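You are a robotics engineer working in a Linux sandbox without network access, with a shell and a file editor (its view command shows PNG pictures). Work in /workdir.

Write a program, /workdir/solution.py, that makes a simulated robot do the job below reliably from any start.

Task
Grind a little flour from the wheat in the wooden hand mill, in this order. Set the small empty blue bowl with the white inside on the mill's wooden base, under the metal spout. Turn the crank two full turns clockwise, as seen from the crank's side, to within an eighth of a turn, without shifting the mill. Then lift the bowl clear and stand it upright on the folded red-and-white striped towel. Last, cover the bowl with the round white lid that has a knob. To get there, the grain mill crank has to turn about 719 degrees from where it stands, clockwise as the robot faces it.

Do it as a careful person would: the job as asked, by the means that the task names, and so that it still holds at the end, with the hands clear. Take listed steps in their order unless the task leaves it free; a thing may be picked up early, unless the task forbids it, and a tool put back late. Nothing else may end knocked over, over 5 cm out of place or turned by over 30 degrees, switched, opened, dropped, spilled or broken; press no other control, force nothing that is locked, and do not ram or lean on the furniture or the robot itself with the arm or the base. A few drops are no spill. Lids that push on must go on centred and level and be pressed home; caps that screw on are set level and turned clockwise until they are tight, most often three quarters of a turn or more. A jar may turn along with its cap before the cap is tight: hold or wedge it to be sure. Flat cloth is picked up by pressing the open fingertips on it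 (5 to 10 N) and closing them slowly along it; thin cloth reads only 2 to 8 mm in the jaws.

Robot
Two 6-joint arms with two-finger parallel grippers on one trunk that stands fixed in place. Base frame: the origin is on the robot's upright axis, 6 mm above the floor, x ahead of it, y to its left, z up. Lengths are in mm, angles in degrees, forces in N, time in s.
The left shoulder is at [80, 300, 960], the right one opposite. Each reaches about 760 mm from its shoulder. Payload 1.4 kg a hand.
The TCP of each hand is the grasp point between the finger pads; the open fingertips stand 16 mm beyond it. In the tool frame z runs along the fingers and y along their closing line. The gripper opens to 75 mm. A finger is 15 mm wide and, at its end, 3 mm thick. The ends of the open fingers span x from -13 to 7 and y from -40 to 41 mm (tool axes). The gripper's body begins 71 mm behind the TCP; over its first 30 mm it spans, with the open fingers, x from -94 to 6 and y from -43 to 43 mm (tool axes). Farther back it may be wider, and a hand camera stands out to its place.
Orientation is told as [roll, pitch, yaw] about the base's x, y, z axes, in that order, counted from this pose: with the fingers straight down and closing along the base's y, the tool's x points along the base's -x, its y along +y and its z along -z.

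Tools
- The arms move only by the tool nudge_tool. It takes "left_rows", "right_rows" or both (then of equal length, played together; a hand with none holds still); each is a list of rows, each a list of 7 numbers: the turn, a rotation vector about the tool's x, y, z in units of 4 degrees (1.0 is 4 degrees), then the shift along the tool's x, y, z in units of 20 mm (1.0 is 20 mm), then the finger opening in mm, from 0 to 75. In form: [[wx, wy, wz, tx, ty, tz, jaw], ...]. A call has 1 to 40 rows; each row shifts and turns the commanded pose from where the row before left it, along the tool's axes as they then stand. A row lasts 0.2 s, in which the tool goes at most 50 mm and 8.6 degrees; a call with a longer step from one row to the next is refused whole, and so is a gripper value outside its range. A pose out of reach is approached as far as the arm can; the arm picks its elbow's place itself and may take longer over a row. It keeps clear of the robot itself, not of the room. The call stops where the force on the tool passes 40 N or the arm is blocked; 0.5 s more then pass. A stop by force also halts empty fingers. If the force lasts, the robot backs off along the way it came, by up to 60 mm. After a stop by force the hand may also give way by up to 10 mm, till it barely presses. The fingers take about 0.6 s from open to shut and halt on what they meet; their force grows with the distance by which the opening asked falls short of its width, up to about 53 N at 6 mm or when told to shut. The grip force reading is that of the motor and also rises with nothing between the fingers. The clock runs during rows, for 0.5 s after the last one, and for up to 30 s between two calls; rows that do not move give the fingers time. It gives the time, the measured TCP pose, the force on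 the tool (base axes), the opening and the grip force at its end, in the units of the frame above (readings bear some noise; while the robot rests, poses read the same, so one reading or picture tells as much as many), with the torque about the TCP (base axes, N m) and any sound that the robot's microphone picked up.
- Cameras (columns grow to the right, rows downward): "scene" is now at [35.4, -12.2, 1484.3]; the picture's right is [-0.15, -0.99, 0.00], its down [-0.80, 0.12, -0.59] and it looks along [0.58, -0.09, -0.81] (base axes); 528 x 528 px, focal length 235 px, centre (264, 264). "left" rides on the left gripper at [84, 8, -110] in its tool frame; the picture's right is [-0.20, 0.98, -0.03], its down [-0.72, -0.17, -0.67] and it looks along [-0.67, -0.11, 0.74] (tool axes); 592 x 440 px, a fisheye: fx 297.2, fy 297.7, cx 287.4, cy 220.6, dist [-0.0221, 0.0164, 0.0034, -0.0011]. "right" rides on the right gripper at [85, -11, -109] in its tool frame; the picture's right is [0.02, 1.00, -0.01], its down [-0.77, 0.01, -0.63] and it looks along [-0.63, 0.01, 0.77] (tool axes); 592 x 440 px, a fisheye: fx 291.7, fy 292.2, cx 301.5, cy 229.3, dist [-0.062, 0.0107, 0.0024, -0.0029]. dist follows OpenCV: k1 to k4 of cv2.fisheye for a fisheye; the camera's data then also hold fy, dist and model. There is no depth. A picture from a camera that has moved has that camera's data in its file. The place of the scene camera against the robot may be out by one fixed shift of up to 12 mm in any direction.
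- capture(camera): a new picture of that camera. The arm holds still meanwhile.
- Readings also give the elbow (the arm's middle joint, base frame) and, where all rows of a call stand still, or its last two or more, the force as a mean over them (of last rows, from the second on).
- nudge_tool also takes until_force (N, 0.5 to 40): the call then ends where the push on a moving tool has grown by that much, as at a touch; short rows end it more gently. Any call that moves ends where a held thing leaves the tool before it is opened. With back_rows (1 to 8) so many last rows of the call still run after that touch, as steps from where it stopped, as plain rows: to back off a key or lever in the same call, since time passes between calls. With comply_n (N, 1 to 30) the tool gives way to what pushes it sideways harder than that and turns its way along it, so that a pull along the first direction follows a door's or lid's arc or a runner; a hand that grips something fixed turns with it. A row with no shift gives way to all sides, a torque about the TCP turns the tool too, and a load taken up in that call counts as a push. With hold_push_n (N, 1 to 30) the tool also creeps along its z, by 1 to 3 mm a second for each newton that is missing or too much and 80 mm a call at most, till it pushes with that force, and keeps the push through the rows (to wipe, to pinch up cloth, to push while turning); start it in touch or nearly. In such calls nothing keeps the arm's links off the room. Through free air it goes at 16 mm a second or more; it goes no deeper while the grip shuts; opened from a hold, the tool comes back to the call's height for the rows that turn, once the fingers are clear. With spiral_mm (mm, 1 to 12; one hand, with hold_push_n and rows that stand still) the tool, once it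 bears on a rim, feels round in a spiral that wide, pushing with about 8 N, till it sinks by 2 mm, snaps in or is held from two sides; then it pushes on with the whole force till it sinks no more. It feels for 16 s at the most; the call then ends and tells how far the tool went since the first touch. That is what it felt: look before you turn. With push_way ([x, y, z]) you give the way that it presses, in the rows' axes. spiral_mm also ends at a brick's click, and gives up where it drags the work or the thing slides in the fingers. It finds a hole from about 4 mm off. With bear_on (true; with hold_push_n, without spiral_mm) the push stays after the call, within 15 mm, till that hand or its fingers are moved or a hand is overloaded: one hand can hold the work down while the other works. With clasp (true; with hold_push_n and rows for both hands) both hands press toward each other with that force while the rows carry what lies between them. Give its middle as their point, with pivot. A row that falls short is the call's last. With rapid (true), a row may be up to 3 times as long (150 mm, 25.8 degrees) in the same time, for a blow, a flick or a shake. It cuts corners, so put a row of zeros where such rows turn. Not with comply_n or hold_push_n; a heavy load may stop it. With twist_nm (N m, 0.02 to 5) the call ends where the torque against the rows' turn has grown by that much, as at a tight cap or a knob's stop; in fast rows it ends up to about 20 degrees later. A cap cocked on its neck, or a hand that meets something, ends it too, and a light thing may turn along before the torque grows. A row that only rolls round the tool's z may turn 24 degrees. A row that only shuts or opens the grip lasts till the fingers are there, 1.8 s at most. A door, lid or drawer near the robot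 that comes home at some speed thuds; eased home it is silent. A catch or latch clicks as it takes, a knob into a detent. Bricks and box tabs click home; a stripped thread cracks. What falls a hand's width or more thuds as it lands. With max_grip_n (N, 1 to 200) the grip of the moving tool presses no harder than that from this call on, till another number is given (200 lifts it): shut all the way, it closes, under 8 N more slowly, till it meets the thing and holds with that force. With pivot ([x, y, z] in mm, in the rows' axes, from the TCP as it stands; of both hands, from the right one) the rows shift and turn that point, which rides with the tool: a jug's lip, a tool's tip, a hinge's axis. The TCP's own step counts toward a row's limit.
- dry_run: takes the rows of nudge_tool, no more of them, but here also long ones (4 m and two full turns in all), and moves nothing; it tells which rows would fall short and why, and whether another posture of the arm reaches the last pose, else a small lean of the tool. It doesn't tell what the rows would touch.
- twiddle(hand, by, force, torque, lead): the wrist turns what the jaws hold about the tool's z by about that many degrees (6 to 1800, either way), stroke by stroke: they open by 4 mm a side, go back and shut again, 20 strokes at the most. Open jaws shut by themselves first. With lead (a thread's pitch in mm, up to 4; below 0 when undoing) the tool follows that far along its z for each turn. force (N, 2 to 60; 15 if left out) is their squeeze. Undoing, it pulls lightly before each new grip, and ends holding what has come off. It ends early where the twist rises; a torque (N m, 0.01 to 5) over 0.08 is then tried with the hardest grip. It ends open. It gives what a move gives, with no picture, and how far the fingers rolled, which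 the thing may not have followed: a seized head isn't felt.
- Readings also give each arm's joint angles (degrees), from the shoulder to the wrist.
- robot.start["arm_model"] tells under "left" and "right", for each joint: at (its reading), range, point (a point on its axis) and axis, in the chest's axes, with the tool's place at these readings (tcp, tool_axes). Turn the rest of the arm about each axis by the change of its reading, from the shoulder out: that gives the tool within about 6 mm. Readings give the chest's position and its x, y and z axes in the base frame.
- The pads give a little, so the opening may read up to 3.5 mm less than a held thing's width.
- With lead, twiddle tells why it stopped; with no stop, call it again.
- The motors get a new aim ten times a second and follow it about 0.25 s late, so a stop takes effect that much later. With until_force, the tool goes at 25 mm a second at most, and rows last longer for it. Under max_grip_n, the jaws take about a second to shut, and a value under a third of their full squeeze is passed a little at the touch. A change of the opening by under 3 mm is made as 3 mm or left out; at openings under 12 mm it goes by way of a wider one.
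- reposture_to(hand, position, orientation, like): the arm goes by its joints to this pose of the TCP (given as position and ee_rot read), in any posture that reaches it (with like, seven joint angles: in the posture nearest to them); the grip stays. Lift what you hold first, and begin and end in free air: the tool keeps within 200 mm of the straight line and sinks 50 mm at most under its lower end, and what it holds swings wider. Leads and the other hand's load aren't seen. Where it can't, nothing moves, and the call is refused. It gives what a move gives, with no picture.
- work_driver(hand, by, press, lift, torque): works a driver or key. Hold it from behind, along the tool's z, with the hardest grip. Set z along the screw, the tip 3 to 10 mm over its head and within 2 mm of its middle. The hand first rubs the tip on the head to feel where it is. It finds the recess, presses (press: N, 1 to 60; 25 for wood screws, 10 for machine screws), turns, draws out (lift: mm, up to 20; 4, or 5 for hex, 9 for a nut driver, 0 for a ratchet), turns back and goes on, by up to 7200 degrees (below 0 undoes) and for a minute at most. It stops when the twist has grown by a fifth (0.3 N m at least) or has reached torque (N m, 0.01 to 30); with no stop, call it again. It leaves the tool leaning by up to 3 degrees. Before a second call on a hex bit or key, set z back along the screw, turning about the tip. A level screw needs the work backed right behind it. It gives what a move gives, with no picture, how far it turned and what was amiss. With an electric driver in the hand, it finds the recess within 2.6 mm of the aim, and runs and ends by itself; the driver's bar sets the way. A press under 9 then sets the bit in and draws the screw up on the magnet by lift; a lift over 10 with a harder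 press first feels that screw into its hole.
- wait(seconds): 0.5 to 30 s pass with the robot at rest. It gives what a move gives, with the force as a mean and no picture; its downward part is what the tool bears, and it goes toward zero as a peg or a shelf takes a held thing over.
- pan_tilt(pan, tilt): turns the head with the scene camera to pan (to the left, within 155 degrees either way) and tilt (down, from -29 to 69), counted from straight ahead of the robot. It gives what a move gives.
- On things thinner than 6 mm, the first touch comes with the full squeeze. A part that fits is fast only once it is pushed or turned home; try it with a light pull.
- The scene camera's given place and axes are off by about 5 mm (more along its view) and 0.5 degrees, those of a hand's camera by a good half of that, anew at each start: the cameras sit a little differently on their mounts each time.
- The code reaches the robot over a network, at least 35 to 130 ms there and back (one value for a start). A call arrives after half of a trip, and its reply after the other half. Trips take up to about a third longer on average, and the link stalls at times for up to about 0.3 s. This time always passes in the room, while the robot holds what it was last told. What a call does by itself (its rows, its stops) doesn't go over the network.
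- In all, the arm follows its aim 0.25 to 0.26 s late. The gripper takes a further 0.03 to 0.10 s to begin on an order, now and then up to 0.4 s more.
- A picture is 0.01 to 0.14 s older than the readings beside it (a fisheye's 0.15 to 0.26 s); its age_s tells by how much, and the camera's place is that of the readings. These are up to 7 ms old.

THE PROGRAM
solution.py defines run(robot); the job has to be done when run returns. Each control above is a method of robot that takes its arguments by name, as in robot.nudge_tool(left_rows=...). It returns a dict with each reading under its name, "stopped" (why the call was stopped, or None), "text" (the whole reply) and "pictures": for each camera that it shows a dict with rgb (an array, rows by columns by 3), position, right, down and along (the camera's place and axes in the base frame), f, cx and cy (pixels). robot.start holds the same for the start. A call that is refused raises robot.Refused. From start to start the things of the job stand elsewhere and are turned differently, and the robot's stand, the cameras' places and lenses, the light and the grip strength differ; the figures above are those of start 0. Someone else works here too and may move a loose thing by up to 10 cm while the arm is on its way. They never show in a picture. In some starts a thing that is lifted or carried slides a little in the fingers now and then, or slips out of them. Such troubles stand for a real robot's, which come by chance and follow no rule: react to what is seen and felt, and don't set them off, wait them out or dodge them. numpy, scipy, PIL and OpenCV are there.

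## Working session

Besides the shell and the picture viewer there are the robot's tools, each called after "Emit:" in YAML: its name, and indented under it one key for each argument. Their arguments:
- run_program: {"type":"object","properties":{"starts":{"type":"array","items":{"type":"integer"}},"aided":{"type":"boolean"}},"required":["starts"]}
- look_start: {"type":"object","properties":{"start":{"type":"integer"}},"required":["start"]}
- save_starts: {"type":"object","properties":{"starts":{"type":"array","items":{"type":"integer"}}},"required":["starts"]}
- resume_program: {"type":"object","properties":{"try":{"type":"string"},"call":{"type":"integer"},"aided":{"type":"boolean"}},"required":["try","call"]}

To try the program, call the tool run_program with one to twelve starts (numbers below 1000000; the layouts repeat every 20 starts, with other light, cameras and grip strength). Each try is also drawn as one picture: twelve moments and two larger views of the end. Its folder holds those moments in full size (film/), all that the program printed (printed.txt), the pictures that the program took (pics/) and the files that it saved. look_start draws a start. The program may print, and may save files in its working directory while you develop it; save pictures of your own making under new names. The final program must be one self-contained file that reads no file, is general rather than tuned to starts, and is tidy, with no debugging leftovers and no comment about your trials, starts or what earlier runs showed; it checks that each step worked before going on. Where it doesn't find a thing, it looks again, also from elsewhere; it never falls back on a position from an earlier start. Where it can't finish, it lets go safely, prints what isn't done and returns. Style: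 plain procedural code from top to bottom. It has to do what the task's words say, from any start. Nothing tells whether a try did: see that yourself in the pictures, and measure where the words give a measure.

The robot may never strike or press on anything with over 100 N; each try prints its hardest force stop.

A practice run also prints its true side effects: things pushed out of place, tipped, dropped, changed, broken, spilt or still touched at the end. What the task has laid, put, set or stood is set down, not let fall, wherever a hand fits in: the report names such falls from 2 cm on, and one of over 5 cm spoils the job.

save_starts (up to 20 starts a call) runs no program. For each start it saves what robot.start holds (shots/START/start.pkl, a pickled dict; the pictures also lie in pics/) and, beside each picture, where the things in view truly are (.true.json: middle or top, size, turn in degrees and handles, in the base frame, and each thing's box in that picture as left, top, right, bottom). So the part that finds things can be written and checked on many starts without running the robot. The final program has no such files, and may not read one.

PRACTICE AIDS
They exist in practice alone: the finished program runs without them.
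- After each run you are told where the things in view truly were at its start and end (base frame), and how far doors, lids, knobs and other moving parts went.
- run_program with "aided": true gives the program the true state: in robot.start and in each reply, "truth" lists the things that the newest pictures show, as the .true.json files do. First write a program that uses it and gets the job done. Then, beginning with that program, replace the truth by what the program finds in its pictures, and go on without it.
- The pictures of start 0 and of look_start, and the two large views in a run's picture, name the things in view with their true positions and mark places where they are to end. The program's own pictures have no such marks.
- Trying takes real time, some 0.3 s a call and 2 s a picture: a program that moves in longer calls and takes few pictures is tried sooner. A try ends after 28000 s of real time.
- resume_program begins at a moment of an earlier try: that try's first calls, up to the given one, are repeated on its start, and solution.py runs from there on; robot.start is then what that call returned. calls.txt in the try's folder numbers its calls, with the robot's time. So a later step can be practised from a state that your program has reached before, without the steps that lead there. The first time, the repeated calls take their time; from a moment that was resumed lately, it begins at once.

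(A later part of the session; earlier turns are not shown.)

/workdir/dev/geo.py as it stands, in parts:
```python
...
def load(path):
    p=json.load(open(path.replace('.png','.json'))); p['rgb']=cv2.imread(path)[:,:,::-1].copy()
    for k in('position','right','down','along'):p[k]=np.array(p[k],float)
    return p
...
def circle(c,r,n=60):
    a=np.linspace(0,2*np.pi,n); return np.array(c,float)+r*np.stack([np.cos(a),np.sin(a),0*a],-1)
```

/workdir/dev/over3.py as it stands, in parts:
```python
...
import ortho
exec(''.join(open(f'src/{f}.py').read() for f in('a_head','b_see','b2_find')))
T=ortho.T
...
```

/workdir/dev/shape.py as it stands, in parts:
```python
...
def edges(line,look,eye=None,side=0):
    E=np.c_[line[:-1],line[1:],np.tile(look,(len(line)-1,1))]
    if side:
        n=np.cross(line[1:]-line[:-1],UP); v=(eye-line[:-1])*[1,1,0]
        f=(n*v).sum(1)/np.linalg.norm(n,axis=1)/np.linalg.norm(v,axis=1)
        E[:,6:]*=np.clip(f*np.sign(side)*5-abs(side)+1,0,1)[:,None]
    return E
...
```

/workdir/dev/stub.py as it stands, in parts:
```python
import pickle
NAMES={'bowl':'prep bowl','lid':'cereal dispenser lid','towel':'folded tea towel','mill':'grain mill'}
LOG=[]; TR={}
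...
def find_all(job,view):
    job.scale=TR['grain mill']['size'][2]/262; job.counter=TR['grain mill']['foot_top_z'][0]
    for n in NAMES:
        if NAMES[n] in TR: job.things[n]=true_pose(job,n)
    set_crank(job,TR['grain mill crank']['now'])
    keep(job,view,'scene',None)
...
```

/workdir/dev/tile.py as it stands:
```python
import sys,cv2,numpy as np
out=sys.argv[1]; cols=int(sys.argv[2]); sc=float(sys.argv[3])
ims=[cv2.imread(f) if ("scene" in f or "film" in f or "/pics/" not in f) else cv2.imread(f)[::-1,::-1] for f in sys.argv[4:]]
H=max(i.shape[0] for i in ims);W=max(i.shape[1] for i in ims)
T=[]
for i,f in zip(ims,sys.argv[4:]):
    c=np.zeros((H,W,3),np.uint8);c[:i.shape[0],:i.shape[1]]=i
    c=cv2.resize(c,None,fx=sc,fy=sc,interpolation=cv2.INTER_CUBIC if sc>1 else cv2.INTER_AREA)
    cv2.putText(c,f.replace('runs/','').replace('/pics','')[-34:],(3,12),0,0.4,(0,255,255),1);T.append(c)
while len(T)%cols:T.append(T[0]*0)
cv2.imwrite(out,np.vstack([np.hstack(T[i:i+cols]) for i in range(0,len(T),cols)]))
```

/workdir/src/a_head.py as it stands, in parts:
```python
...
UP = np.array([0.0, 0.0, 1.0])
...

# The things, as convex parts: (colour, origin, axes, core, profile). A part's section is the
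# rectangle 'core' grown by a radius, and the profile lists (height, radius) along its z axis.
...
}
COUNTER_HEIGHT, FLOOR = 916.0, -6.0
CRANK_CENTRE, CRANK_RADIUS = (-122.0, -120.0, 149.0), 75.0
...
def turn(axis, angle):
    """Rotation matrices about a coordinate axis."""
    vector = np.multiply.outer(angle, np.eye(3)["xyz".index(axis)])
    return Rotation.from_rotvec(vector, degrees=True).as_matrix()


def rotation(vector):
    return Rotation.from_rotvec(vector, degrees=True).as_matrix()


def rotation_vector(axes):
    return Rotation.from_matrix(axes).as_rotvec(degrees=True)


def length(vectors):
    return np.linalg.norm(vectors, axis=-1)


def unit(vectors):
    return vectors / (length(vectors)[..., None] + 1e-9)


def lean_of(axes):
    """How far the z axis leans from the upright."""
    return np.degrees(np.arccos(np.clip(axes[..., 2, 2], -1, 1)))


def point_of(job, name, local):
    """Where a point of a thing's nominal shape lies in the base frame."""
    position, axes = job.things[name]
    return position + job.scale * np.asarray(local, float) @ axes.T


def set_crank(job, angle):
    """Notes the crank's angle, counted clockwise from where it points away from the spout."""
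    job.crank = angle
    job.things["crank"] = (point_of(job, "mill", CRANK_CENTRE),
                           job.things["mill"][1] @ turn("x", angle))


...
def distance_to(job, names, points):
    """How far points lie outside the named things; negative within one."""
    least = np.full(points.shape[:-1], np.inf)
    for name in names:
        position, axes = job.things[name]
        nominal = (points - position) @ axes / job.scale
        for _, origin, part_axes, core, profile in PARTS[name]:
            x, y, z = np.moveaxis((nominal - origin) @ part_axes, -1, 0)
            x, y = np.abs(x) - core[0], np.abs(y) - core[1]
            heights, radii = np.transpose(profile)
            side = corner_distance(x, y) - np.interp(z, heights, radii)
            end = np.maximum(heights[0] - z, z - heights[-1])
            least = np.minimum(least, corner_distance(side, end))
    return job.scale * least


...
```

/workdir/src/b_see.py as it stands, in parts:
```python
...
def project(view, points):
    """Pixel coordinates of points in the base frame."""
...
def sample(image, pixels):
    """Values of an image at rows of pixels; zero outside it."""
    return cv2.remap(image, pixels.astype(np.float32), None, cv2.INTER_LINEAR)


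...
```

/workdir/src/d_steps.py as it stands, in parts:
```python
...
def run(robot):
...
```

```bash
cd /workdir; cat runs/008_start12/trace.txt | cut -c1-200; python dev/tile.py dev/t.png 3 1.0 runs/008_start{1,3}/pics/00[1-9]_scene.png $(ls runs/008_start12/pics/*scene.png | tail -n +3 | head -4)
```

```text
bowl mill right 4.2 58 [0. 0.]
 see bowl [0. 0. 0.] 0
width 8.8 [ 0.4 -1.7 -3.3]
 see mill [0. 0. 0.] 0
 see bowl [-13.2   1.2   0.8] 7
 lower 16 [ 0.5 -0.2  7.5] -0.2
 lower 20 [ 0.7 -0.2  4.6] -0.2
 lower 24 [ 1.4 -0.   2.2] 0.3
 lower 28 [2.5 0.7 2.1] 0.4
 see bowl [-14.1   3.7   0.3] 0
crank 4.3 left (75, 0)
stroke 1 1 25.5 25.5 [1.  0.1 3.9] [2.3, -2.5, 1.1] False
stroke 92 94 25.5 25.5 [ 0.5  4.1 -1. ] [-1.8, 5.3, -2.9] False
stroke 180 181 26.0 26.0 [ 5.  12.3  5.7] [-4.1, 9.8, -6.2] False
stroke 261 258 25.2 25.2 [ 1.7  6.6 17.6] [3.2, -5.7, 4.5] False
stroke 346 349 25.5 25.5 [-3.8  0.3 -1.6] [1.4, -0.9, 0.8] False
stroke 450 447 25.2 25.0 [ 4.4  6.  -5.2] [-0.7, 5.8, -2.7] False
stroke 537 539 26.3 26.0 [ 4.8 13.9  5. ] [-2.2, 6.3, -3.9] False
stroke 620 617 25.2 25.2 [ 2.5  5.  15.6] [3.6, -8.5, 3.6] False
bowl towel left 4.1 66 [-14.  -0.]
 see bowl [0. 0. 0.] 0
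width 10.1 [-0.6 -7.7 10.6]
 see towel [4. 9. 0.] None
 see bowl [ -0.2  11.  -16.7] 5
 see towel [0. 0. 0.] None
 see bowl [ 0.7  3.2 -7.4] 11
 lower 16 [ 4.2 -0.7 11.2] 1.1
 lower 20 [ 5.2 -0.6  9.7] 1.1
 see bowl [10.7  8.6 -3.4] 2
lid bowl left 10.7 57 [-14.  -0.]
 see lid [0. 0. 0.] 0
width 30.9 [ 4.8 -0.8  7.5]
 see bowl [ 46. -70.  10.] 44
 see lid [-8.   6.4 -9.3] 1
 see bowl [ 36. -65.  10.] 76
 see lid [-18.5   2.7 -21.2] 8
lid bowl left 1044.8 61 [-14.  -0.]
 see lid [0. 0. 0.] 8
width 30.4 [ 3.4 -1.3 11.7]
 see bowl [ 5. -2. -1.] 5
 see lid [-21.3   6.6 -25.9] 14
lid bowl left 1056.9 73 [-14.  -0.]
 see lid [0. 0. 0.] 3
width 30.7 [-0.1  1.4  7.6]
 see bowl [ 0. -1.  0.] 3
 see lid [ -7.9   5.3 -13.6] 5
 see bowl [0. 1. 0.] 3
 see lid [ -7.4   6.6 -15.4] 8
 lower 16 [-1.9 -0.3 25.2] 5.0
 see lid [-8.   5.   0.2] 2
```

View /workdir/dev/t.png

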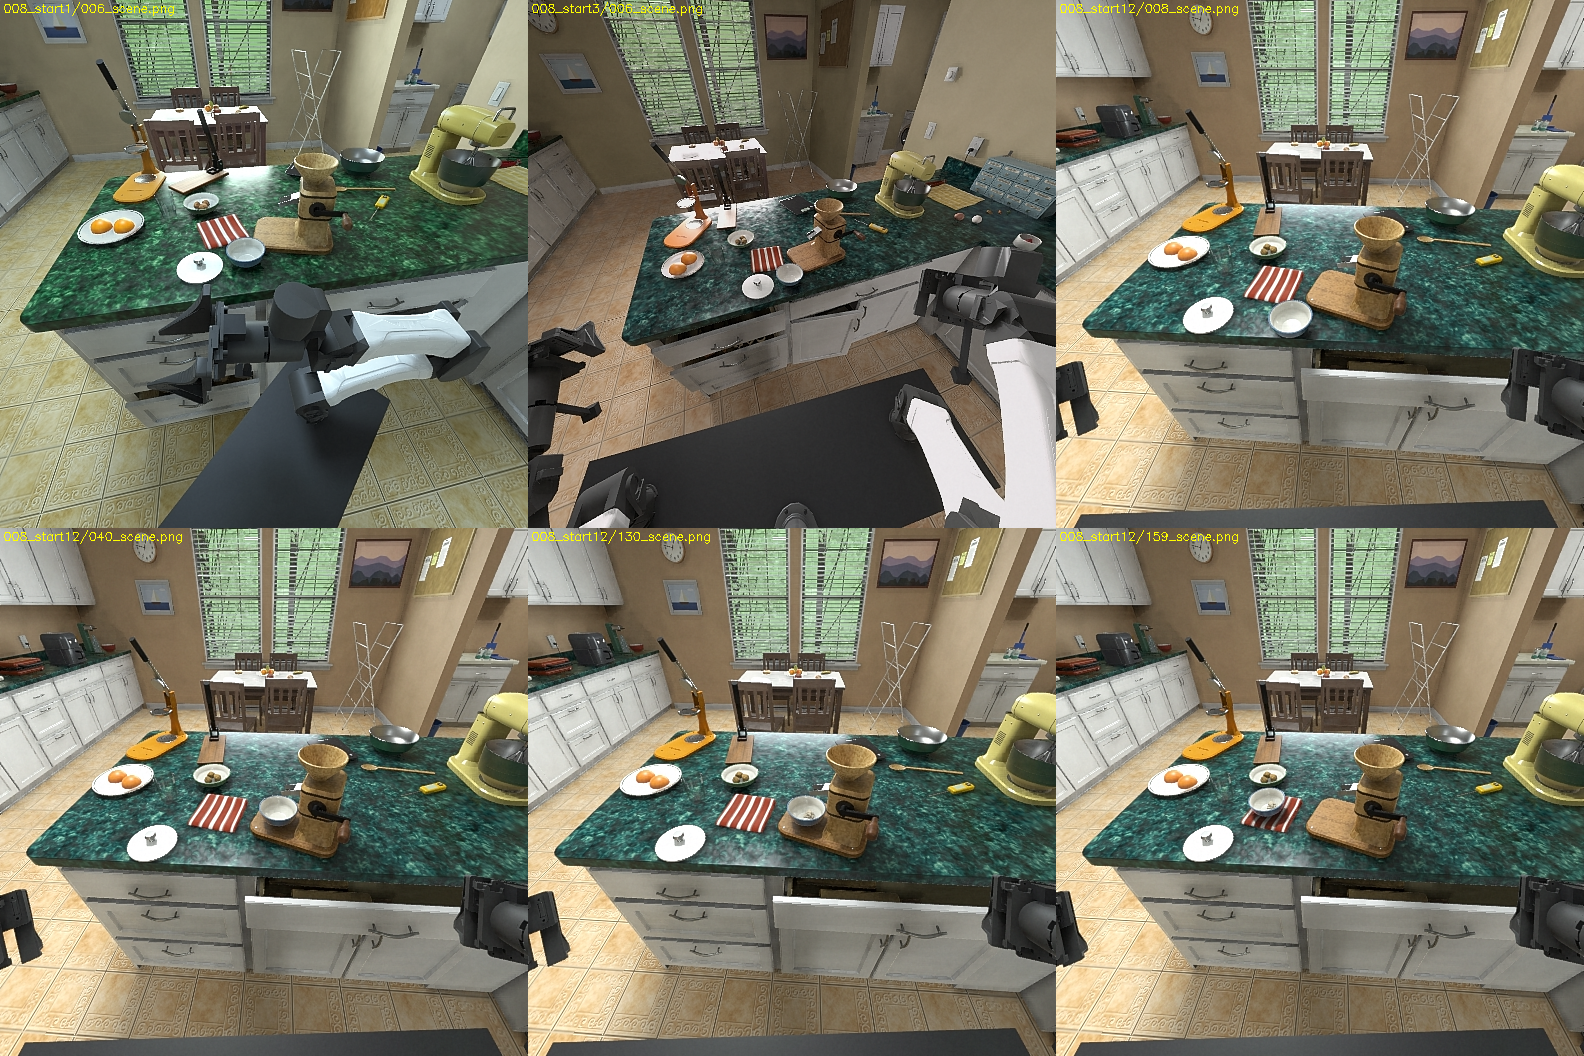

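```bash
cd /workdir && ls runs/008_start12/pics | grep png | tr '\n' ' '; python dev/tile.py dev/t.png 4 0.75 $(ls runs/008_start12/pics/*{left,right}.png | sort | grep -v 000_ | sed -n '1,5p;14,24p'); python -c "
import pickle,numpy as np
from scipy.spatial.transform import Rotation as R
np.set_printoptions(precision=1,suppress=True,linewidth=200)
L=pickle.load(open('runs/008_start12/log.pkl','rb'))
for i,l in enumerate(L):
    r=l['reply']; h='right' if i<5 else 'left'
    if l['name'] not in('crank','scene'): print(i,l['name'],l['held'],r[h+'_position'],r[h+'_ee_rot'],r[h+'_joint angles'],r[h+'_wrist_force'],R.from_matrix(l['skew'][h]).as_rotvec(degrees=True))
"
```

```text
000_left.png 000_right.png 000_scene.png 006_scene.png 008_scene.png 012_right.png 023_right.png 037_right.png 040_scene.png 044_left.png 049_left.png 059_left.png 070_left.png 080_left.png 090_left.png 098_left.png 107_left.png 117_left.png 127_left.png 130_scene.png 134_left.png 143_left.png 146_left.png 157_left.png 159_scene.png 162_left.png 172_left.png 175_left.png 180_scene.png 183_left.png 193_left.png 199_scene.png 202_left.png 212_left.png 215_left.png 224_left.png 227_scene.png 2 bowl None [476.9, 99.5, 1042.8] [-22.5, -54.6, 67.0] [46.2, 28.7, 0.0, 71.5, 22.3, 95.2, -11.9] [-4.2, -4.3, -2.2] [ 3.2 -0.2 -0.9]
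3 mill bowl [619.9, 9.7, 1025.1] [-17.7, -57.9, 49.1] [30.0, 44.5, 0.0, 51.2, 24.8, 91.2, -10.0] [-6.9, -3.6, -3.3] [-5.7 -2.  -5.7]
4 bowl None [615.7, -24.8, 1105.2] [-25.1, -61.2, 53.7] [27.7, 38.6, 0.0, 46.1, 31.2, 91.9, -12.2] [-6.4, -3.2, -3.5] [-0.6 -0.7 -2.3]
17 bowl None [645.3, -6.7, 1074.8] [-39.8, -61.9, 25.7] [28.8, 44.4, 0.0, 47.3, 19.8, 100.3, 22.9] [-3.6, 2.0, 0.2] [-2.2  1.3  3.8]
18 towel bowl [693.4, 190.3, 1003.3] [-34.3, -59.3, 25.3] [7.4, 40.8, 0.0, 66.9, 7.4, 84.8, 16.1] [7.7, -1.5, 1.2] [ 1.7  1.8 -2.5]
19 towel bowl [696.0, 199.7, 1010.5] [-23.8, -63.6, 16.0] [7.7, 40.2, 0.0, 66.7, 7.1, 87.6, 10.3] [2.5, 0.1, -1.8] [0.2 1.6 6.7]
20 bowl None [707.5, 197.2, 1077.7] [-43.9, -63.3, 32.6] [5.9, 41.6, 0.0, 53.6, 13.9, 81.8, 16.4] [-3.1, -0.6, -1.3] [-1.7  2.2  2.5]
22 lid None [558.1, 312.9, 1025.5] [-5.6, -58.1, 5.4] [-2.7, 10.2, 0.0, 100.5, 11.0, 86.7, 1.4] [-4.6, -0.3, -2.7] [-1.7  2.7  2. ]
23 bowl lid [685.0, 160.0, 1038.0] [-6.0, -64.5, -6.8] [12.2, 40.2, 0.0, 59.2, 15.9, 88.8, 2.3] [-8.3, 2.3, -2.4] [-8.8  2.  -1.4]
24 bowl lid [732.3, 83.3, 1073.2] [-5.5, -74.5, -8.0] [18.9, 63.2, 0.0, 17.1, 25.3, 95.0, 2.9] [-2.1, 2.0, -0.1] [0.4 2.7 3.9]
26 lid None [663.7, 158.0, 1038.2] [-7.2, -62.7, -6.5] [12.6, 35.8, 0.0, 65.1, 16.2, 88.2, 2.8] [-4.1, 1.7, -0.4] [-3.   2.2  1.9]
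27 bowl lid [744.5, 69.5, 1058.1] [-11.7, -76.7, -6.5] [18.4, 67.0, 0.0, 15.5, 20.5, 90.0, 2.7] [-1.9, 1.3, 2.3] [-0.7  2.8  3.3]
29 lid None [725.5, 80.0, 1087.4] [-13.0, -75.2, -6.9] [17.5, 57.7, 0.0, 25.4, 21.3, 87.2, 2.7] [-3.3, 1.5, -1.0] [-5.   4.2  0.7]
30 bowl lid [759.7, 64.9, 1045.6] [-10.6, -86.7, -5.8] [19.1, 60.1, 0.0, 41.0, -7.9, 92.7, 0.8] [-8.8, 3.8, -0.9] [1.6 3.  4. ]
31 bowl lid [761.3, 58.4, 1048.7] [-99.3, -86.8, 81.6] [19.1, 60.1, 0.0, 44.0, -14.6, 91.4, 3.2] [9.7, -2.9, 1.2] [-1.8  2.3  3.5]
32 lid None [755.4, 63.6, 1122.1] [-124.5, -85.4, 106.6] [18.8, 59.7, 0.0, 30.0, -2.2, 91.1, 3.7] [-8.6, 3.3, -1.7] [-1.6  3.5  3. ]
```

View /workdir/dev/t.png

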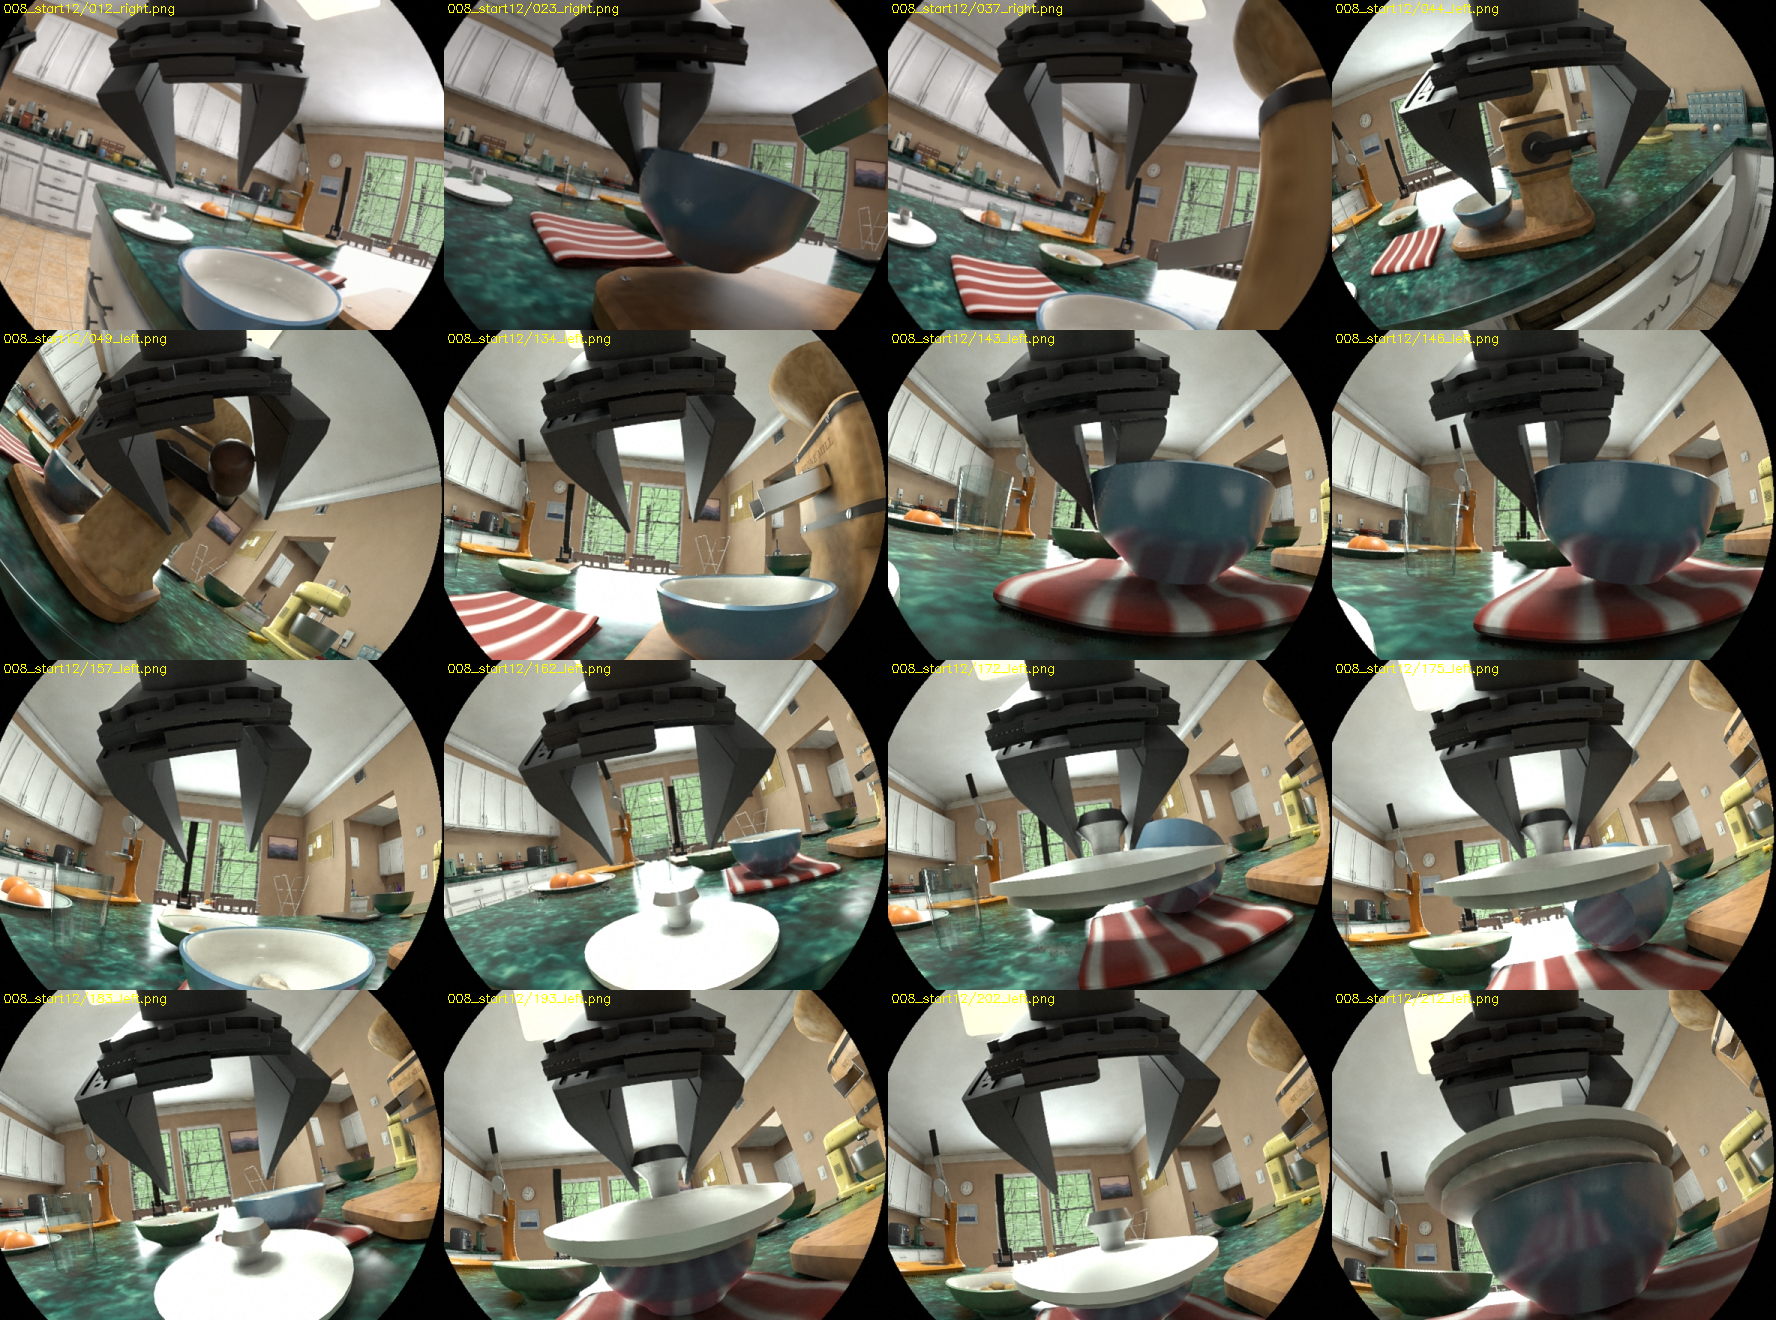

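```bash
cd /workdir && python - <<'E'
s=open('src/a_head.py').read()
a=s.index("# The things, as convex parts"); b=s.index("COUNTER_HEIGHT, FLOOR")
s=s[:a]+'''# The things, as convex parts: (origin, axes, core, profile). A part's section is the rectangle
# of half sizes 'core' grown by a radius, and its profile lists (height, radius) along its z axis.
# The mill's frame lies on the counter below the spout, x along the axle and away from the crank.
# The crank's frame lies on the axle, with the handle's middle on its -y axis.
STANDING = np.eye(3)
LYING = np.array([[0.0, 0.0, -1.0], [0.0, 1.0, 0.0], [1.0, 0.0, 0.0]])
PARTS = {
    "mill": [((0, -60, 0), STANDING, (42, 82), [(0, 48), (17, 48), (22, 45)]),
             *[((0, -120, 0), STANDING, (42.4, 31.2), [(low, 19), (high, 19)])
               for low, high in ((113.3, 120.1), (120.1, 183), (183, 189.8), (189.8, 198))],
             ((0, -105, 0), STANDING, (0, 0), [(200, 21), (262, 59.2)]),
             ((0, -120, 149), LYING, (0, 0), [(61.4, 23.8), (64, 23.8)])],
    "crank": [((0, -75, 0), LYING, (0, 0), [(-37, 7), (-14, 13), (4, 14.5), (18, 13), (28, 7)]),
              ((0, -37.5, 0), LYING, (0, 37.5), [(-47, 8), (-39, 8)])],
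    "towel": [((0, 0, 0), STANDING, (75, 66), [(3, 6), (9, 6), (14, 2)]),
              *[((0, y, 0), STANDING, (76, 3), [(14, 1)]) for y in (-45, -15, 15, 45)]],
    "bowl": [((0, 0, 0), STANDING, (0, 0),
              [(0, 31), (10, 40), (20, 48), (30, 53), (40, 56), (49.5, 57.6)]),
             ((0, 0, 0), STANDING, (0, 0), [(49.5, 54.2)])],
    "lid": [((0, 0, 0), STANDING, (0, 0), [(5, 67), (10, 67), (16, 20)]),
            ((0, 0, 0), STANDING, (0, 0), [(0, 59), (5, 59)]),
            ((0, 0, 0), STANDING, (0, 0), [(27, 10), (35, 15.5), (44, 12)])],
}
# The mill's column and spout are only roughly described: they serve to keep clear, not to see.
ROUGH_PARTS = {"mill": [((0, -120, 0), STANDING, (36, 26), [(22, 28), (40, 19), (113, 19)]),
                        ((0, -42, 0), STANDING, (18, 30), [(120, 1), (155, 1)])]}
'''+s[b:]
s=s.replace("for _, origin, part_axes, core, profile in PARTS[name]:","for origin, part_axes, core, profile in PARTS[name] + ROUGH_PARTS.get(name, []):")
open('src/a_head.py','w').write(s)
E
cat > src/b2_find.py <<'E'
# ---------------------------------------------------------------- finding things

def outline(job, name, eye, spacing):
    """Short lines (line, end, xyz) along the outlines of a thing's parts, as the eye sees them."""
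    around = turn("z", np.arange(5, 360, 10))[:, :, 0]
    lines = []
    for origin, axes, core, profile in PARTS[name]:
        rings = [around * radius + np.sign(around) * [*core, 0] + height * UP
                 for height, radius in profile]
        points = point_of(job, name, origin + np.vstack(rings) @ axes.T)
        sight = points.mean(axis=0) - eye
        seen = (points - eye) @ np.linalg.svd([sight])[2].T
        hull = cv2.convexHull((seen[:, 1:] / seen[:, :1]).astype(np.float32), returnPoints=False)
        corners = points[np.append(hull, hull[0])]
        way = length(sight) * np.append(0, length(np.diff(unit(corners - eye), axis=0)).cumsum())
        steps = np.linspace(0, way[-1], int(way[-1] / spacing) + 6)
        loop = np.column_stack([np.interp(steps, way, column) for column in corners.T])
        lines.append(np.stack([loop[:-1], loop[1:]], axis=1))
    lines = np.concatenate(lines)
    between = lines[:, 0] + np.linspace(0.05, 1, 50)[:, None, None] ** 2 * (eye - lines[:, 0])
    return lines[distance_to(job, job.things, between).min(axis=0) > -0.7]


def edge_field(view):
    """For each pixel, an edge's strength against its surroundings and its doubled direction."""
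    colours = cv2.cvtColor(view.rgb.astype(np.float32) / 255, cv2.COLOR_RGB2Lab)
    colours = cv2.GaussianBlur(colours * np.float32([1, K.chroma, K.chroma]), (0, 0), K.pre)
    across, down = (cv2.Scharr(colours, -1, *order, scale=1 / 32) for order in ((1, 0), (0, 1)))
    doubled = ((down - 1j * across) ** 2).sum(axis=2)
    strength = np.sqrt(np.abs(doubled)) + 1e-3
    field = view.clear * doubled / strength / (K.own * strength + (1-K.own) * cv2.GaussianBlur(strength, (0, 0), 3) + K.c)
    return np.dstack([field.real, field.imag]).astype(np.float32)


def agreement(view, field, lines):
    """How well each of the lines (trial, line, end, xyz) lies on an edge of the picture."""
    ends = project(view, lines)
    x, y = np.moveaxis(unit(ends[:, :, 1] - ends[:, :, 0]), -1, 0)
    edge = sample(field, (ends[:, :, 0] + ends[:, :, 1]) / 2)
    return edge[..., 0] * (x * x - y * y) + edge[..., 1] * 2 * x * y


def fit(job, view, names, spread):
    """Moves the named things together to where their outlines lie on the picture's edges.

    The spread tells how far they may be off: along the base's axes, and about the first one's.
    Gives the mean agreement of the outlines that are in the picture, and the length of those.
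    """
    spread = np.array(spread, float)
    moved, scatter = np.zeros(6), np.eye(6)
    coarse = K.coarse * max(spread[0], 6) * view.focal[0] / length(job.things[names[0]][0] - view.eye)
    for blur in np.geomspace(max(coarse, 1.2), K.fine, K.levels):
        pivot, axes = job.things[names[0]]
        lines = np.concatenate([outline(job, name, view.eye, 6) for name in names])
        shown = sample(view.clear, project(view, lines)).mean(axis=1).sum() if len(lines) else 0
        if shown < 5:
            return 0.0, 0.0
        field = cv2.GaussianBlur(view.edges, (0, 0), blur) * np.hypot(1, blur / 1.5).item()
        best = np.zeros(6)
        for count in K.counts if moved.any() else (K.first, *K.counts):
            steps = job.random.multivariate_normal(np.zeros(6), scatter, count)
            steps[0] = 0
            trials = (best + steps) * spread
            turned = (lines - pivot).reshape(-1, 3) @ rotation(-trials[:, 3:] @ axes.T)
            placed = (turned + pivot + trials[:, None, :3]).reshape(count, -1, 2, 3)
            merit = (agreement(view, field, placed).sum(axis=1)
                     - K.prior * ((moved + best + steps) ** 2).sum(axis=1))
            elite = steps[np.argsort(-merit)[:K.elite]] * (spread > 0)
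            weights = np.log(K.elite + 1) - np.log(np.arange(1, K.elite + 1))
            weights /= weights.sum()
            best += elite[0] if K.greedy else weights @ elite
            scatter = K.keep * scatter + (1 - K.keep) * (elite.T * weights) @ elite
        moved += best
        change = rotation(axes @ (best * spread)[3:])
        for name in names:
            position, axes = job.things[name]
            job.things[name] = pivot + change @ (position - pivot) + (best * spread)[:3], change @ axes
    return agreement(view, field, placed).sum(axis=1).max() / shown, 6 * shown


K = SimpleNamespace(chroma=1.5, pre=0.7, own=0.3, c=1.5, coarse=0.3, fine=0.8, levels=5, counts=(80, 80, 80), first=800, prior=0.7, elite=14, greedy=True, keep=0.2)
E
cat > dev/lib.py <<'E'
import sys,pickle,glob,time; sys.path.insert(0,'dev')
exec(''.join(open(f'src/{f}.py').read() for f in('a_head','b_see','b2_find','c_move','d_steps')))
np.set_printoptions(precision=1,suppress=True,linewidth=200)
NAMES={'bowl':'prep bowl','lid':'cereal dispenser lid','towel':'folded tea towel','mill':'grain mill'}
def true_pose(TR,name,s,counter):
    t=TR[NAMES[name]]
    if name=='mill':
        F=turn('z',t['yaw']-180); return t['centre']-F@[0,-60,131]*s,F
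    if name=='towel':
        c=np.array(t['corners']); d=c[2]-c[1] if length(c[2]-c[1])>length(c[1]-c[0]) else c[1]-c[0]
        return np.array([*t['centre'][:2],counter]),turn('z',(np.degrees(np.arctan2(d[1],d[0]))+120)%180-120)
    return t['centre']-UP*t['size'][2]/2,np.eye(3)
def draw(job,v,text='',k=1,centre=None,size=None):
    im=cv2.resize((255*(v.rgb[:,:,::-1]/255.)**.8).astype(np.uint8),None,fx=k,fy=k,interpolation=cv2.INTER_CUBIC)
    f=cv2.GaussianBlur(v.edges,(0,0),.8)
    for name in job.things:
        L=outline(job,name,v.eye,5 if v.dist else 9)
        if not len(L): continue
        a=agreement(v,f,L[None])[0]
        for u,g in zip(project(v,L.mean(1)),a):
            if g!=0: cv2.circle(im,tuple((((u+.5)*k-.5)*8).astype(int).tolist()),7,(0,255,0) if g>.25 else (255,0,255),-1,shift=3)
    if centre is not None: im=cv2.getRectSubPix(im,size,tuple(np.round(project(v,centre)*k)+.5))
    if v.dist: im=im[::-1,::-1].copy()
    cv2.putText(im,text,(3,14),0,.5,(0,255,255),1); return im
def sheet(T,cols,sc=1,out='dev/t.png'):
    T=[cv2.resize(t,T[0].shape[1::-1]) for t in T]
    while len(T)%cols:T.append(T[0]*0)
    cv2.imwrite(out,cv2.resize(np.vstack([np.hstack(T[i:i+cols]) for i in range(0,len(T),cols)]),None,fx=sc,fy=sc,interpolation=cv2.INTER_AREA))
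def entry(l,seed=0):
    v=SimpleNamespace(**l['view']); v.clear=v.clear.astype(np.float32); v.edges=edge_field(v)
    job=SimpleNamespace(things=dict(l['things']),scale=l['scale'],counter=l['counter'],crank=l['crank'],random=np.random.default_rng(seed),reply=l['reply'],skew=l['skew'],lens=l.get('lens'),jaw=l.get('jaw'))
    return job,v
E
cat > dev/f1.py <<'E'
exec(open('dev/lib.py').read())
T=[]
for run,ids in(('008_start12',[2,3,5,6,8,17,18,22,26,27]),('007_start0',[2,4,8,11,31,33])):
  L=pickle.load(open(f'runs/{run}/log.pkl','rb'))
  for i in ids:
    l=L[i]; job,v=entry(l); t=time.time(); name,held=l['name'],l['held']
    if run[2]=='7':
        set_crank(job,l['truth']['grain mill crank']['now'])
        name,held=(L[i+1]['name'],name) if held else (name.replace('mill','crank'),None)
    s=f'{run} {i} {name}'
    if held:
        p=job.things[held]; q=fit(job,v,[held],[4,4,4,5,5,0]); s+=f' held {np.array(q)*[10,1]} {job.things[held][0]-p[0]} lean {lean_of(job.things[held][1]):.1f} ({l["truth"][NAMES[held]]["tilt"]})'
    p=job.things[name]; q=fit(job,v,[name]+[n for n in job.things if n not in(name,held)],[12,12,10,0,0,0]); s+=f' all {np.array(q)*[10,1]} {job.things[name][0]-p[0]}'
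    p=job.things[name]; q=fit(job,v,[name],[4,4,3,0,0,0] if name!='crank' else [1,1,1,8,0,0]); s+=f' own {np.array(q)*[10,1]} {job.things[name][0]-p[0]} {rotation_vector(p[1].T@job.things[name][1])[0]:.0f}'
    print(s,round(time.time()-t,1)); T.append(draw(job,v,f'{run} {i} {name}'))
sheet(T,4,.8)
E
python dev/f1.py
```

```text
008_start12 2 bowl all [   8.1 2013.8] [ 5.3 -3.  -2. ] own [ 10.5 522. ] [-0.1 -0.2 -0.1] 0 1.1
008_start12 3 mill held [  9.7 362.5] [ 3.   4.1 -1.9] lean 5.3 (7) all [   7.1 2529. ] [  3.   53.7 -14.2] own [  4.4 174. ] [-0.3  1.1 -1.8] 0 1.3Traceback (most recent call last):
  File "/workdir/dev/f1.py", line 13, in <module>
    p=job.things[name]; q=fit(job,v,[name]+[n for n in job.things if n not in(name,held)],[12,12,10,0,0,0]); s+=f' all {np.array(q)*[10,1]} {job.things[name][0]-p[0]}'
      ~~~~~~~~~~^^^^^^
KeyError: 'scene'
```

View /workdir/dev/t.png

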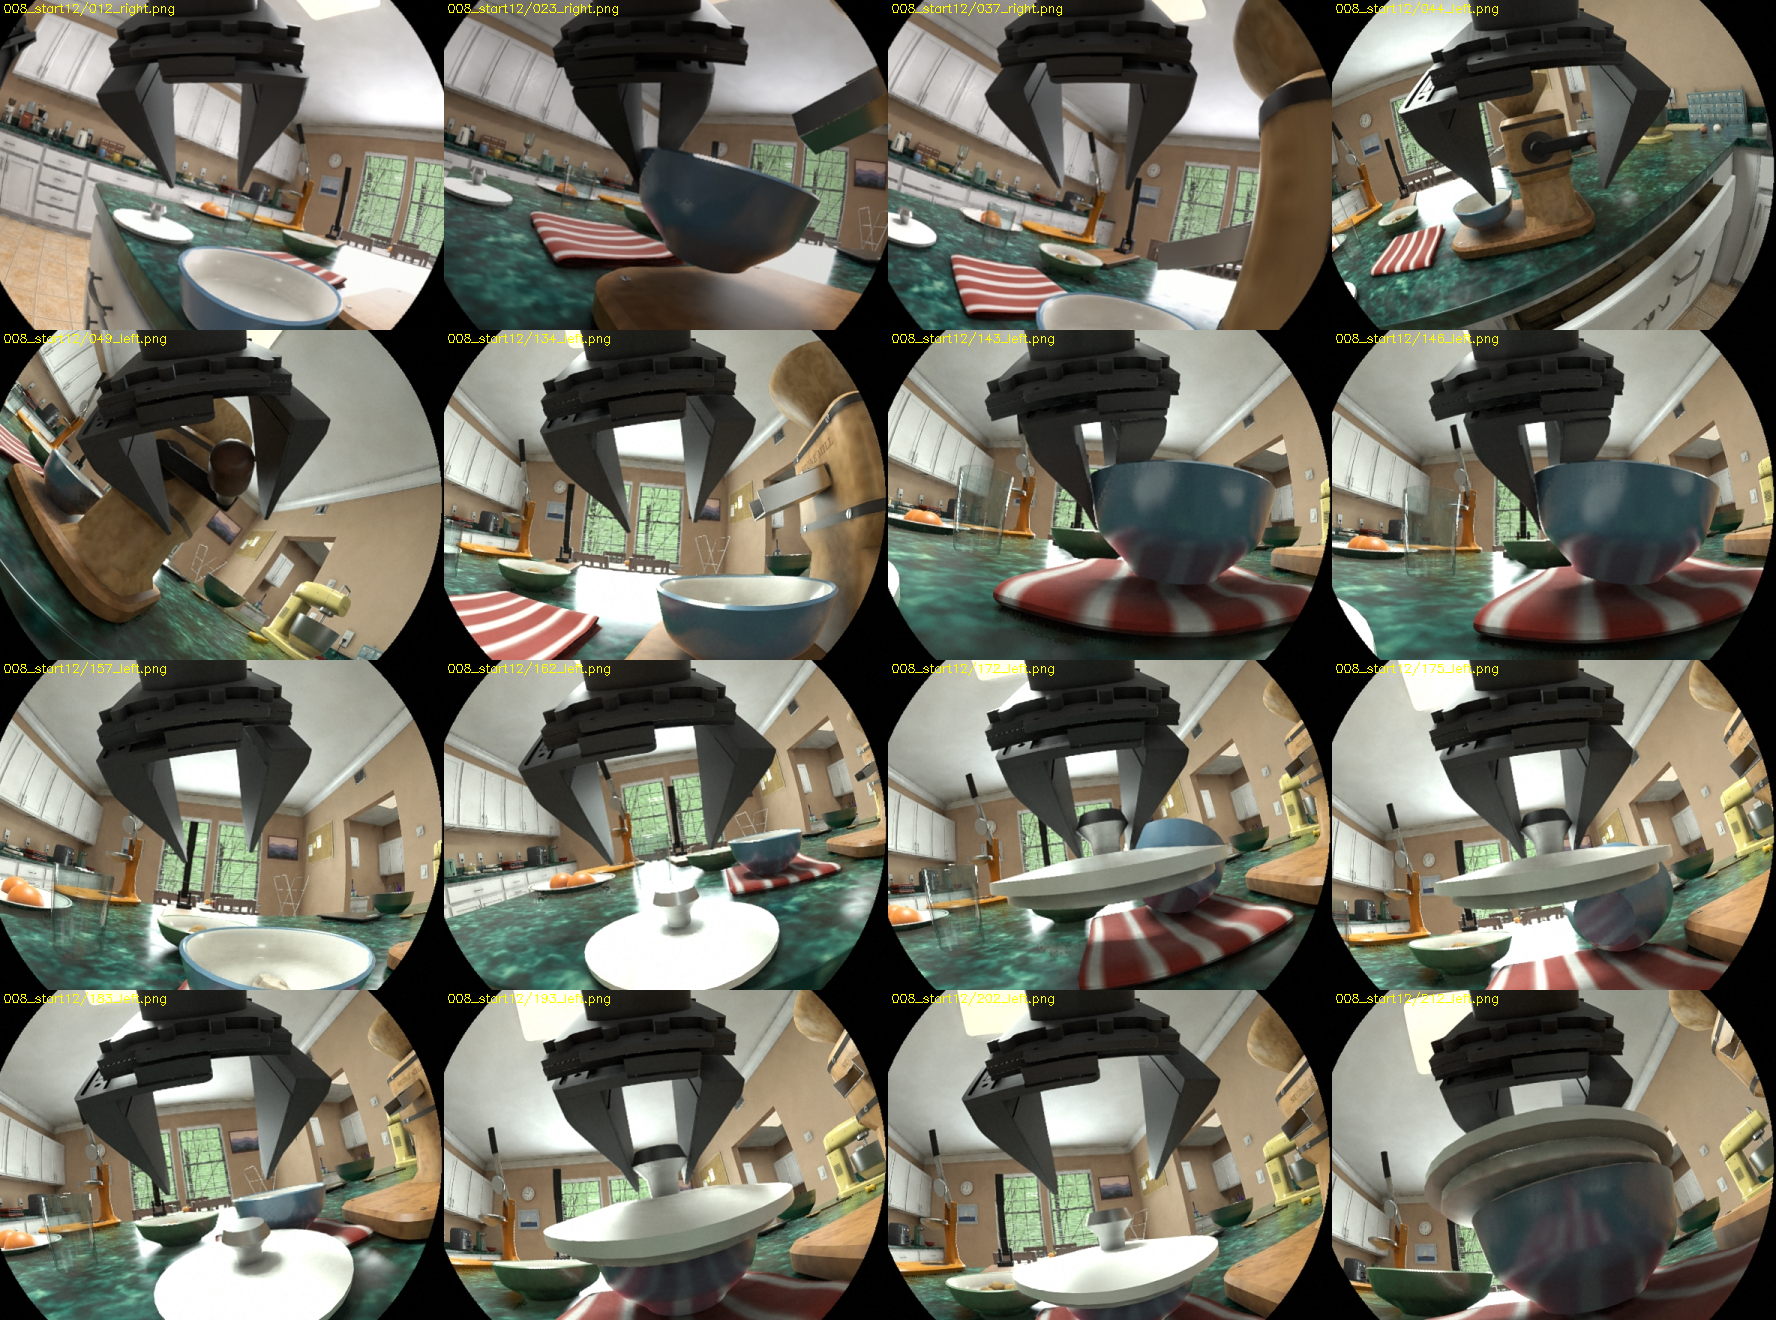

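```bash
cd /workdir && sed -i 's/\[2,3,5,6,8,17/[2,3,6,7,9,17/' dev/f1.py && python dev/f1.py
```

```text
008_start12 2 bowl all [   8.1 2013.8] [ 5.3 -3.  -2. ] own [ 10.5 522. ] [-0.1 -0.2 -0.1] 0 1.0
008_start12 3 mill held [  9.7 362.5] [ 3.   4.1 -1.9] lean 5.3 (7) all [   7.1 2529. ] [  3.   53.7 -14.2] own [  4.4 174. ] [-0.3  1.1 -1.8] 0 1.2
008_start12 6 crank all [   5.6 3106.2] [ 21.1 -15.4  28.1] own [  6.6 202.4] [-0.2  0.  -0.2] 1 0.9
008_start12 7 crank all [   8.2 1634. ] [-7.3  0.6 21.8] own [  8.7 164.8] [0.  0.3 0.5] 0 0.6
008_start12 9 crank all [   7.6 3437.1] [-11.8   4.7  17.2] own [  6.1 230.4] [ 0.4 -0.4 -0.2] 1 0.6
008_start12 17 bowl all [   7.6 1830.7] [-12.3  -1.6  15.4] own [ 10.5 480. ] [ 3.4 -3.4 -1.1] 0 0.6
008_start12 18 towel held [  6.9 250.9] [-4.   3.5  1.3] lean 4.3 (5) all [   3.6 1695. ] [55.4 99.1 -0.2] own [   4.3 1218. ] [ 0.4 -0.2  0.2] 0 0.6
008_start12 22 lid all [   6.4 1709. ] [-1.3 -2.4 13.7] own [  9.3 360. ] [-3.1 -0.2 -1.5] 0 0.5
008_start12 26 lid all [   5.7 1629.2] [ 6.4 -4.4 12.6] own [  4.9 343.3] [-10.5  -1.1  -0.8] 0 0.5
008_start12 27 bowl held [  6.2 494.2] [-2.8  0.6 -2.1] lean 20.4 (14) all [  4.7 684.1] [ 3.7 -1.5 22. ] own [ 7.2 96. ] [ 0.5 -0.  -1.5] 0 0.6
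007_start0 2 bowl all [   6.7 2116.8] [-2.4 -1.3  2.4] own [ 11.1 606. ] [ 0.7 -0.2 -0.8] 0 0.7
007_start0 4 mill held [  8.7 415.6] [1.8 1.3 0.3] lean 8.3 (5) all [   5.6 1832.8] [-8.9  5.  -2.1] own [  6.2 381.7] [14.1 -3.7 -2.5] 0 0.8
007_start0 8 crank all [   6.8 1568.6] [-4.2  2.4  0.5] own [  4.9 204. ] [ 0.5 -0.4 -0.8] -1 0.6
007_start0 11 crank all [   7.2 3253.4] [-1.8  4.1 -3.1] own [  7.9 244.7] [ 0.2  1.  -0.6] -1 0.6
007_start0 31 lid all [   6.5 3886.1] [-21.1 -13.7   0.8] own [  0.9 276. ] [-2.9 -2.6  2.1] 0 0.6
007_start0 33 bowl held [  8.7 438.4] [-1.3  0.6  1.3] lean 2.2 (3) all [   6.  1337.2] [ 1.2 -3.4  4.7] own [  8.1 408. ] [ 0.5 -1.1 -0.7] 0 0.6
```

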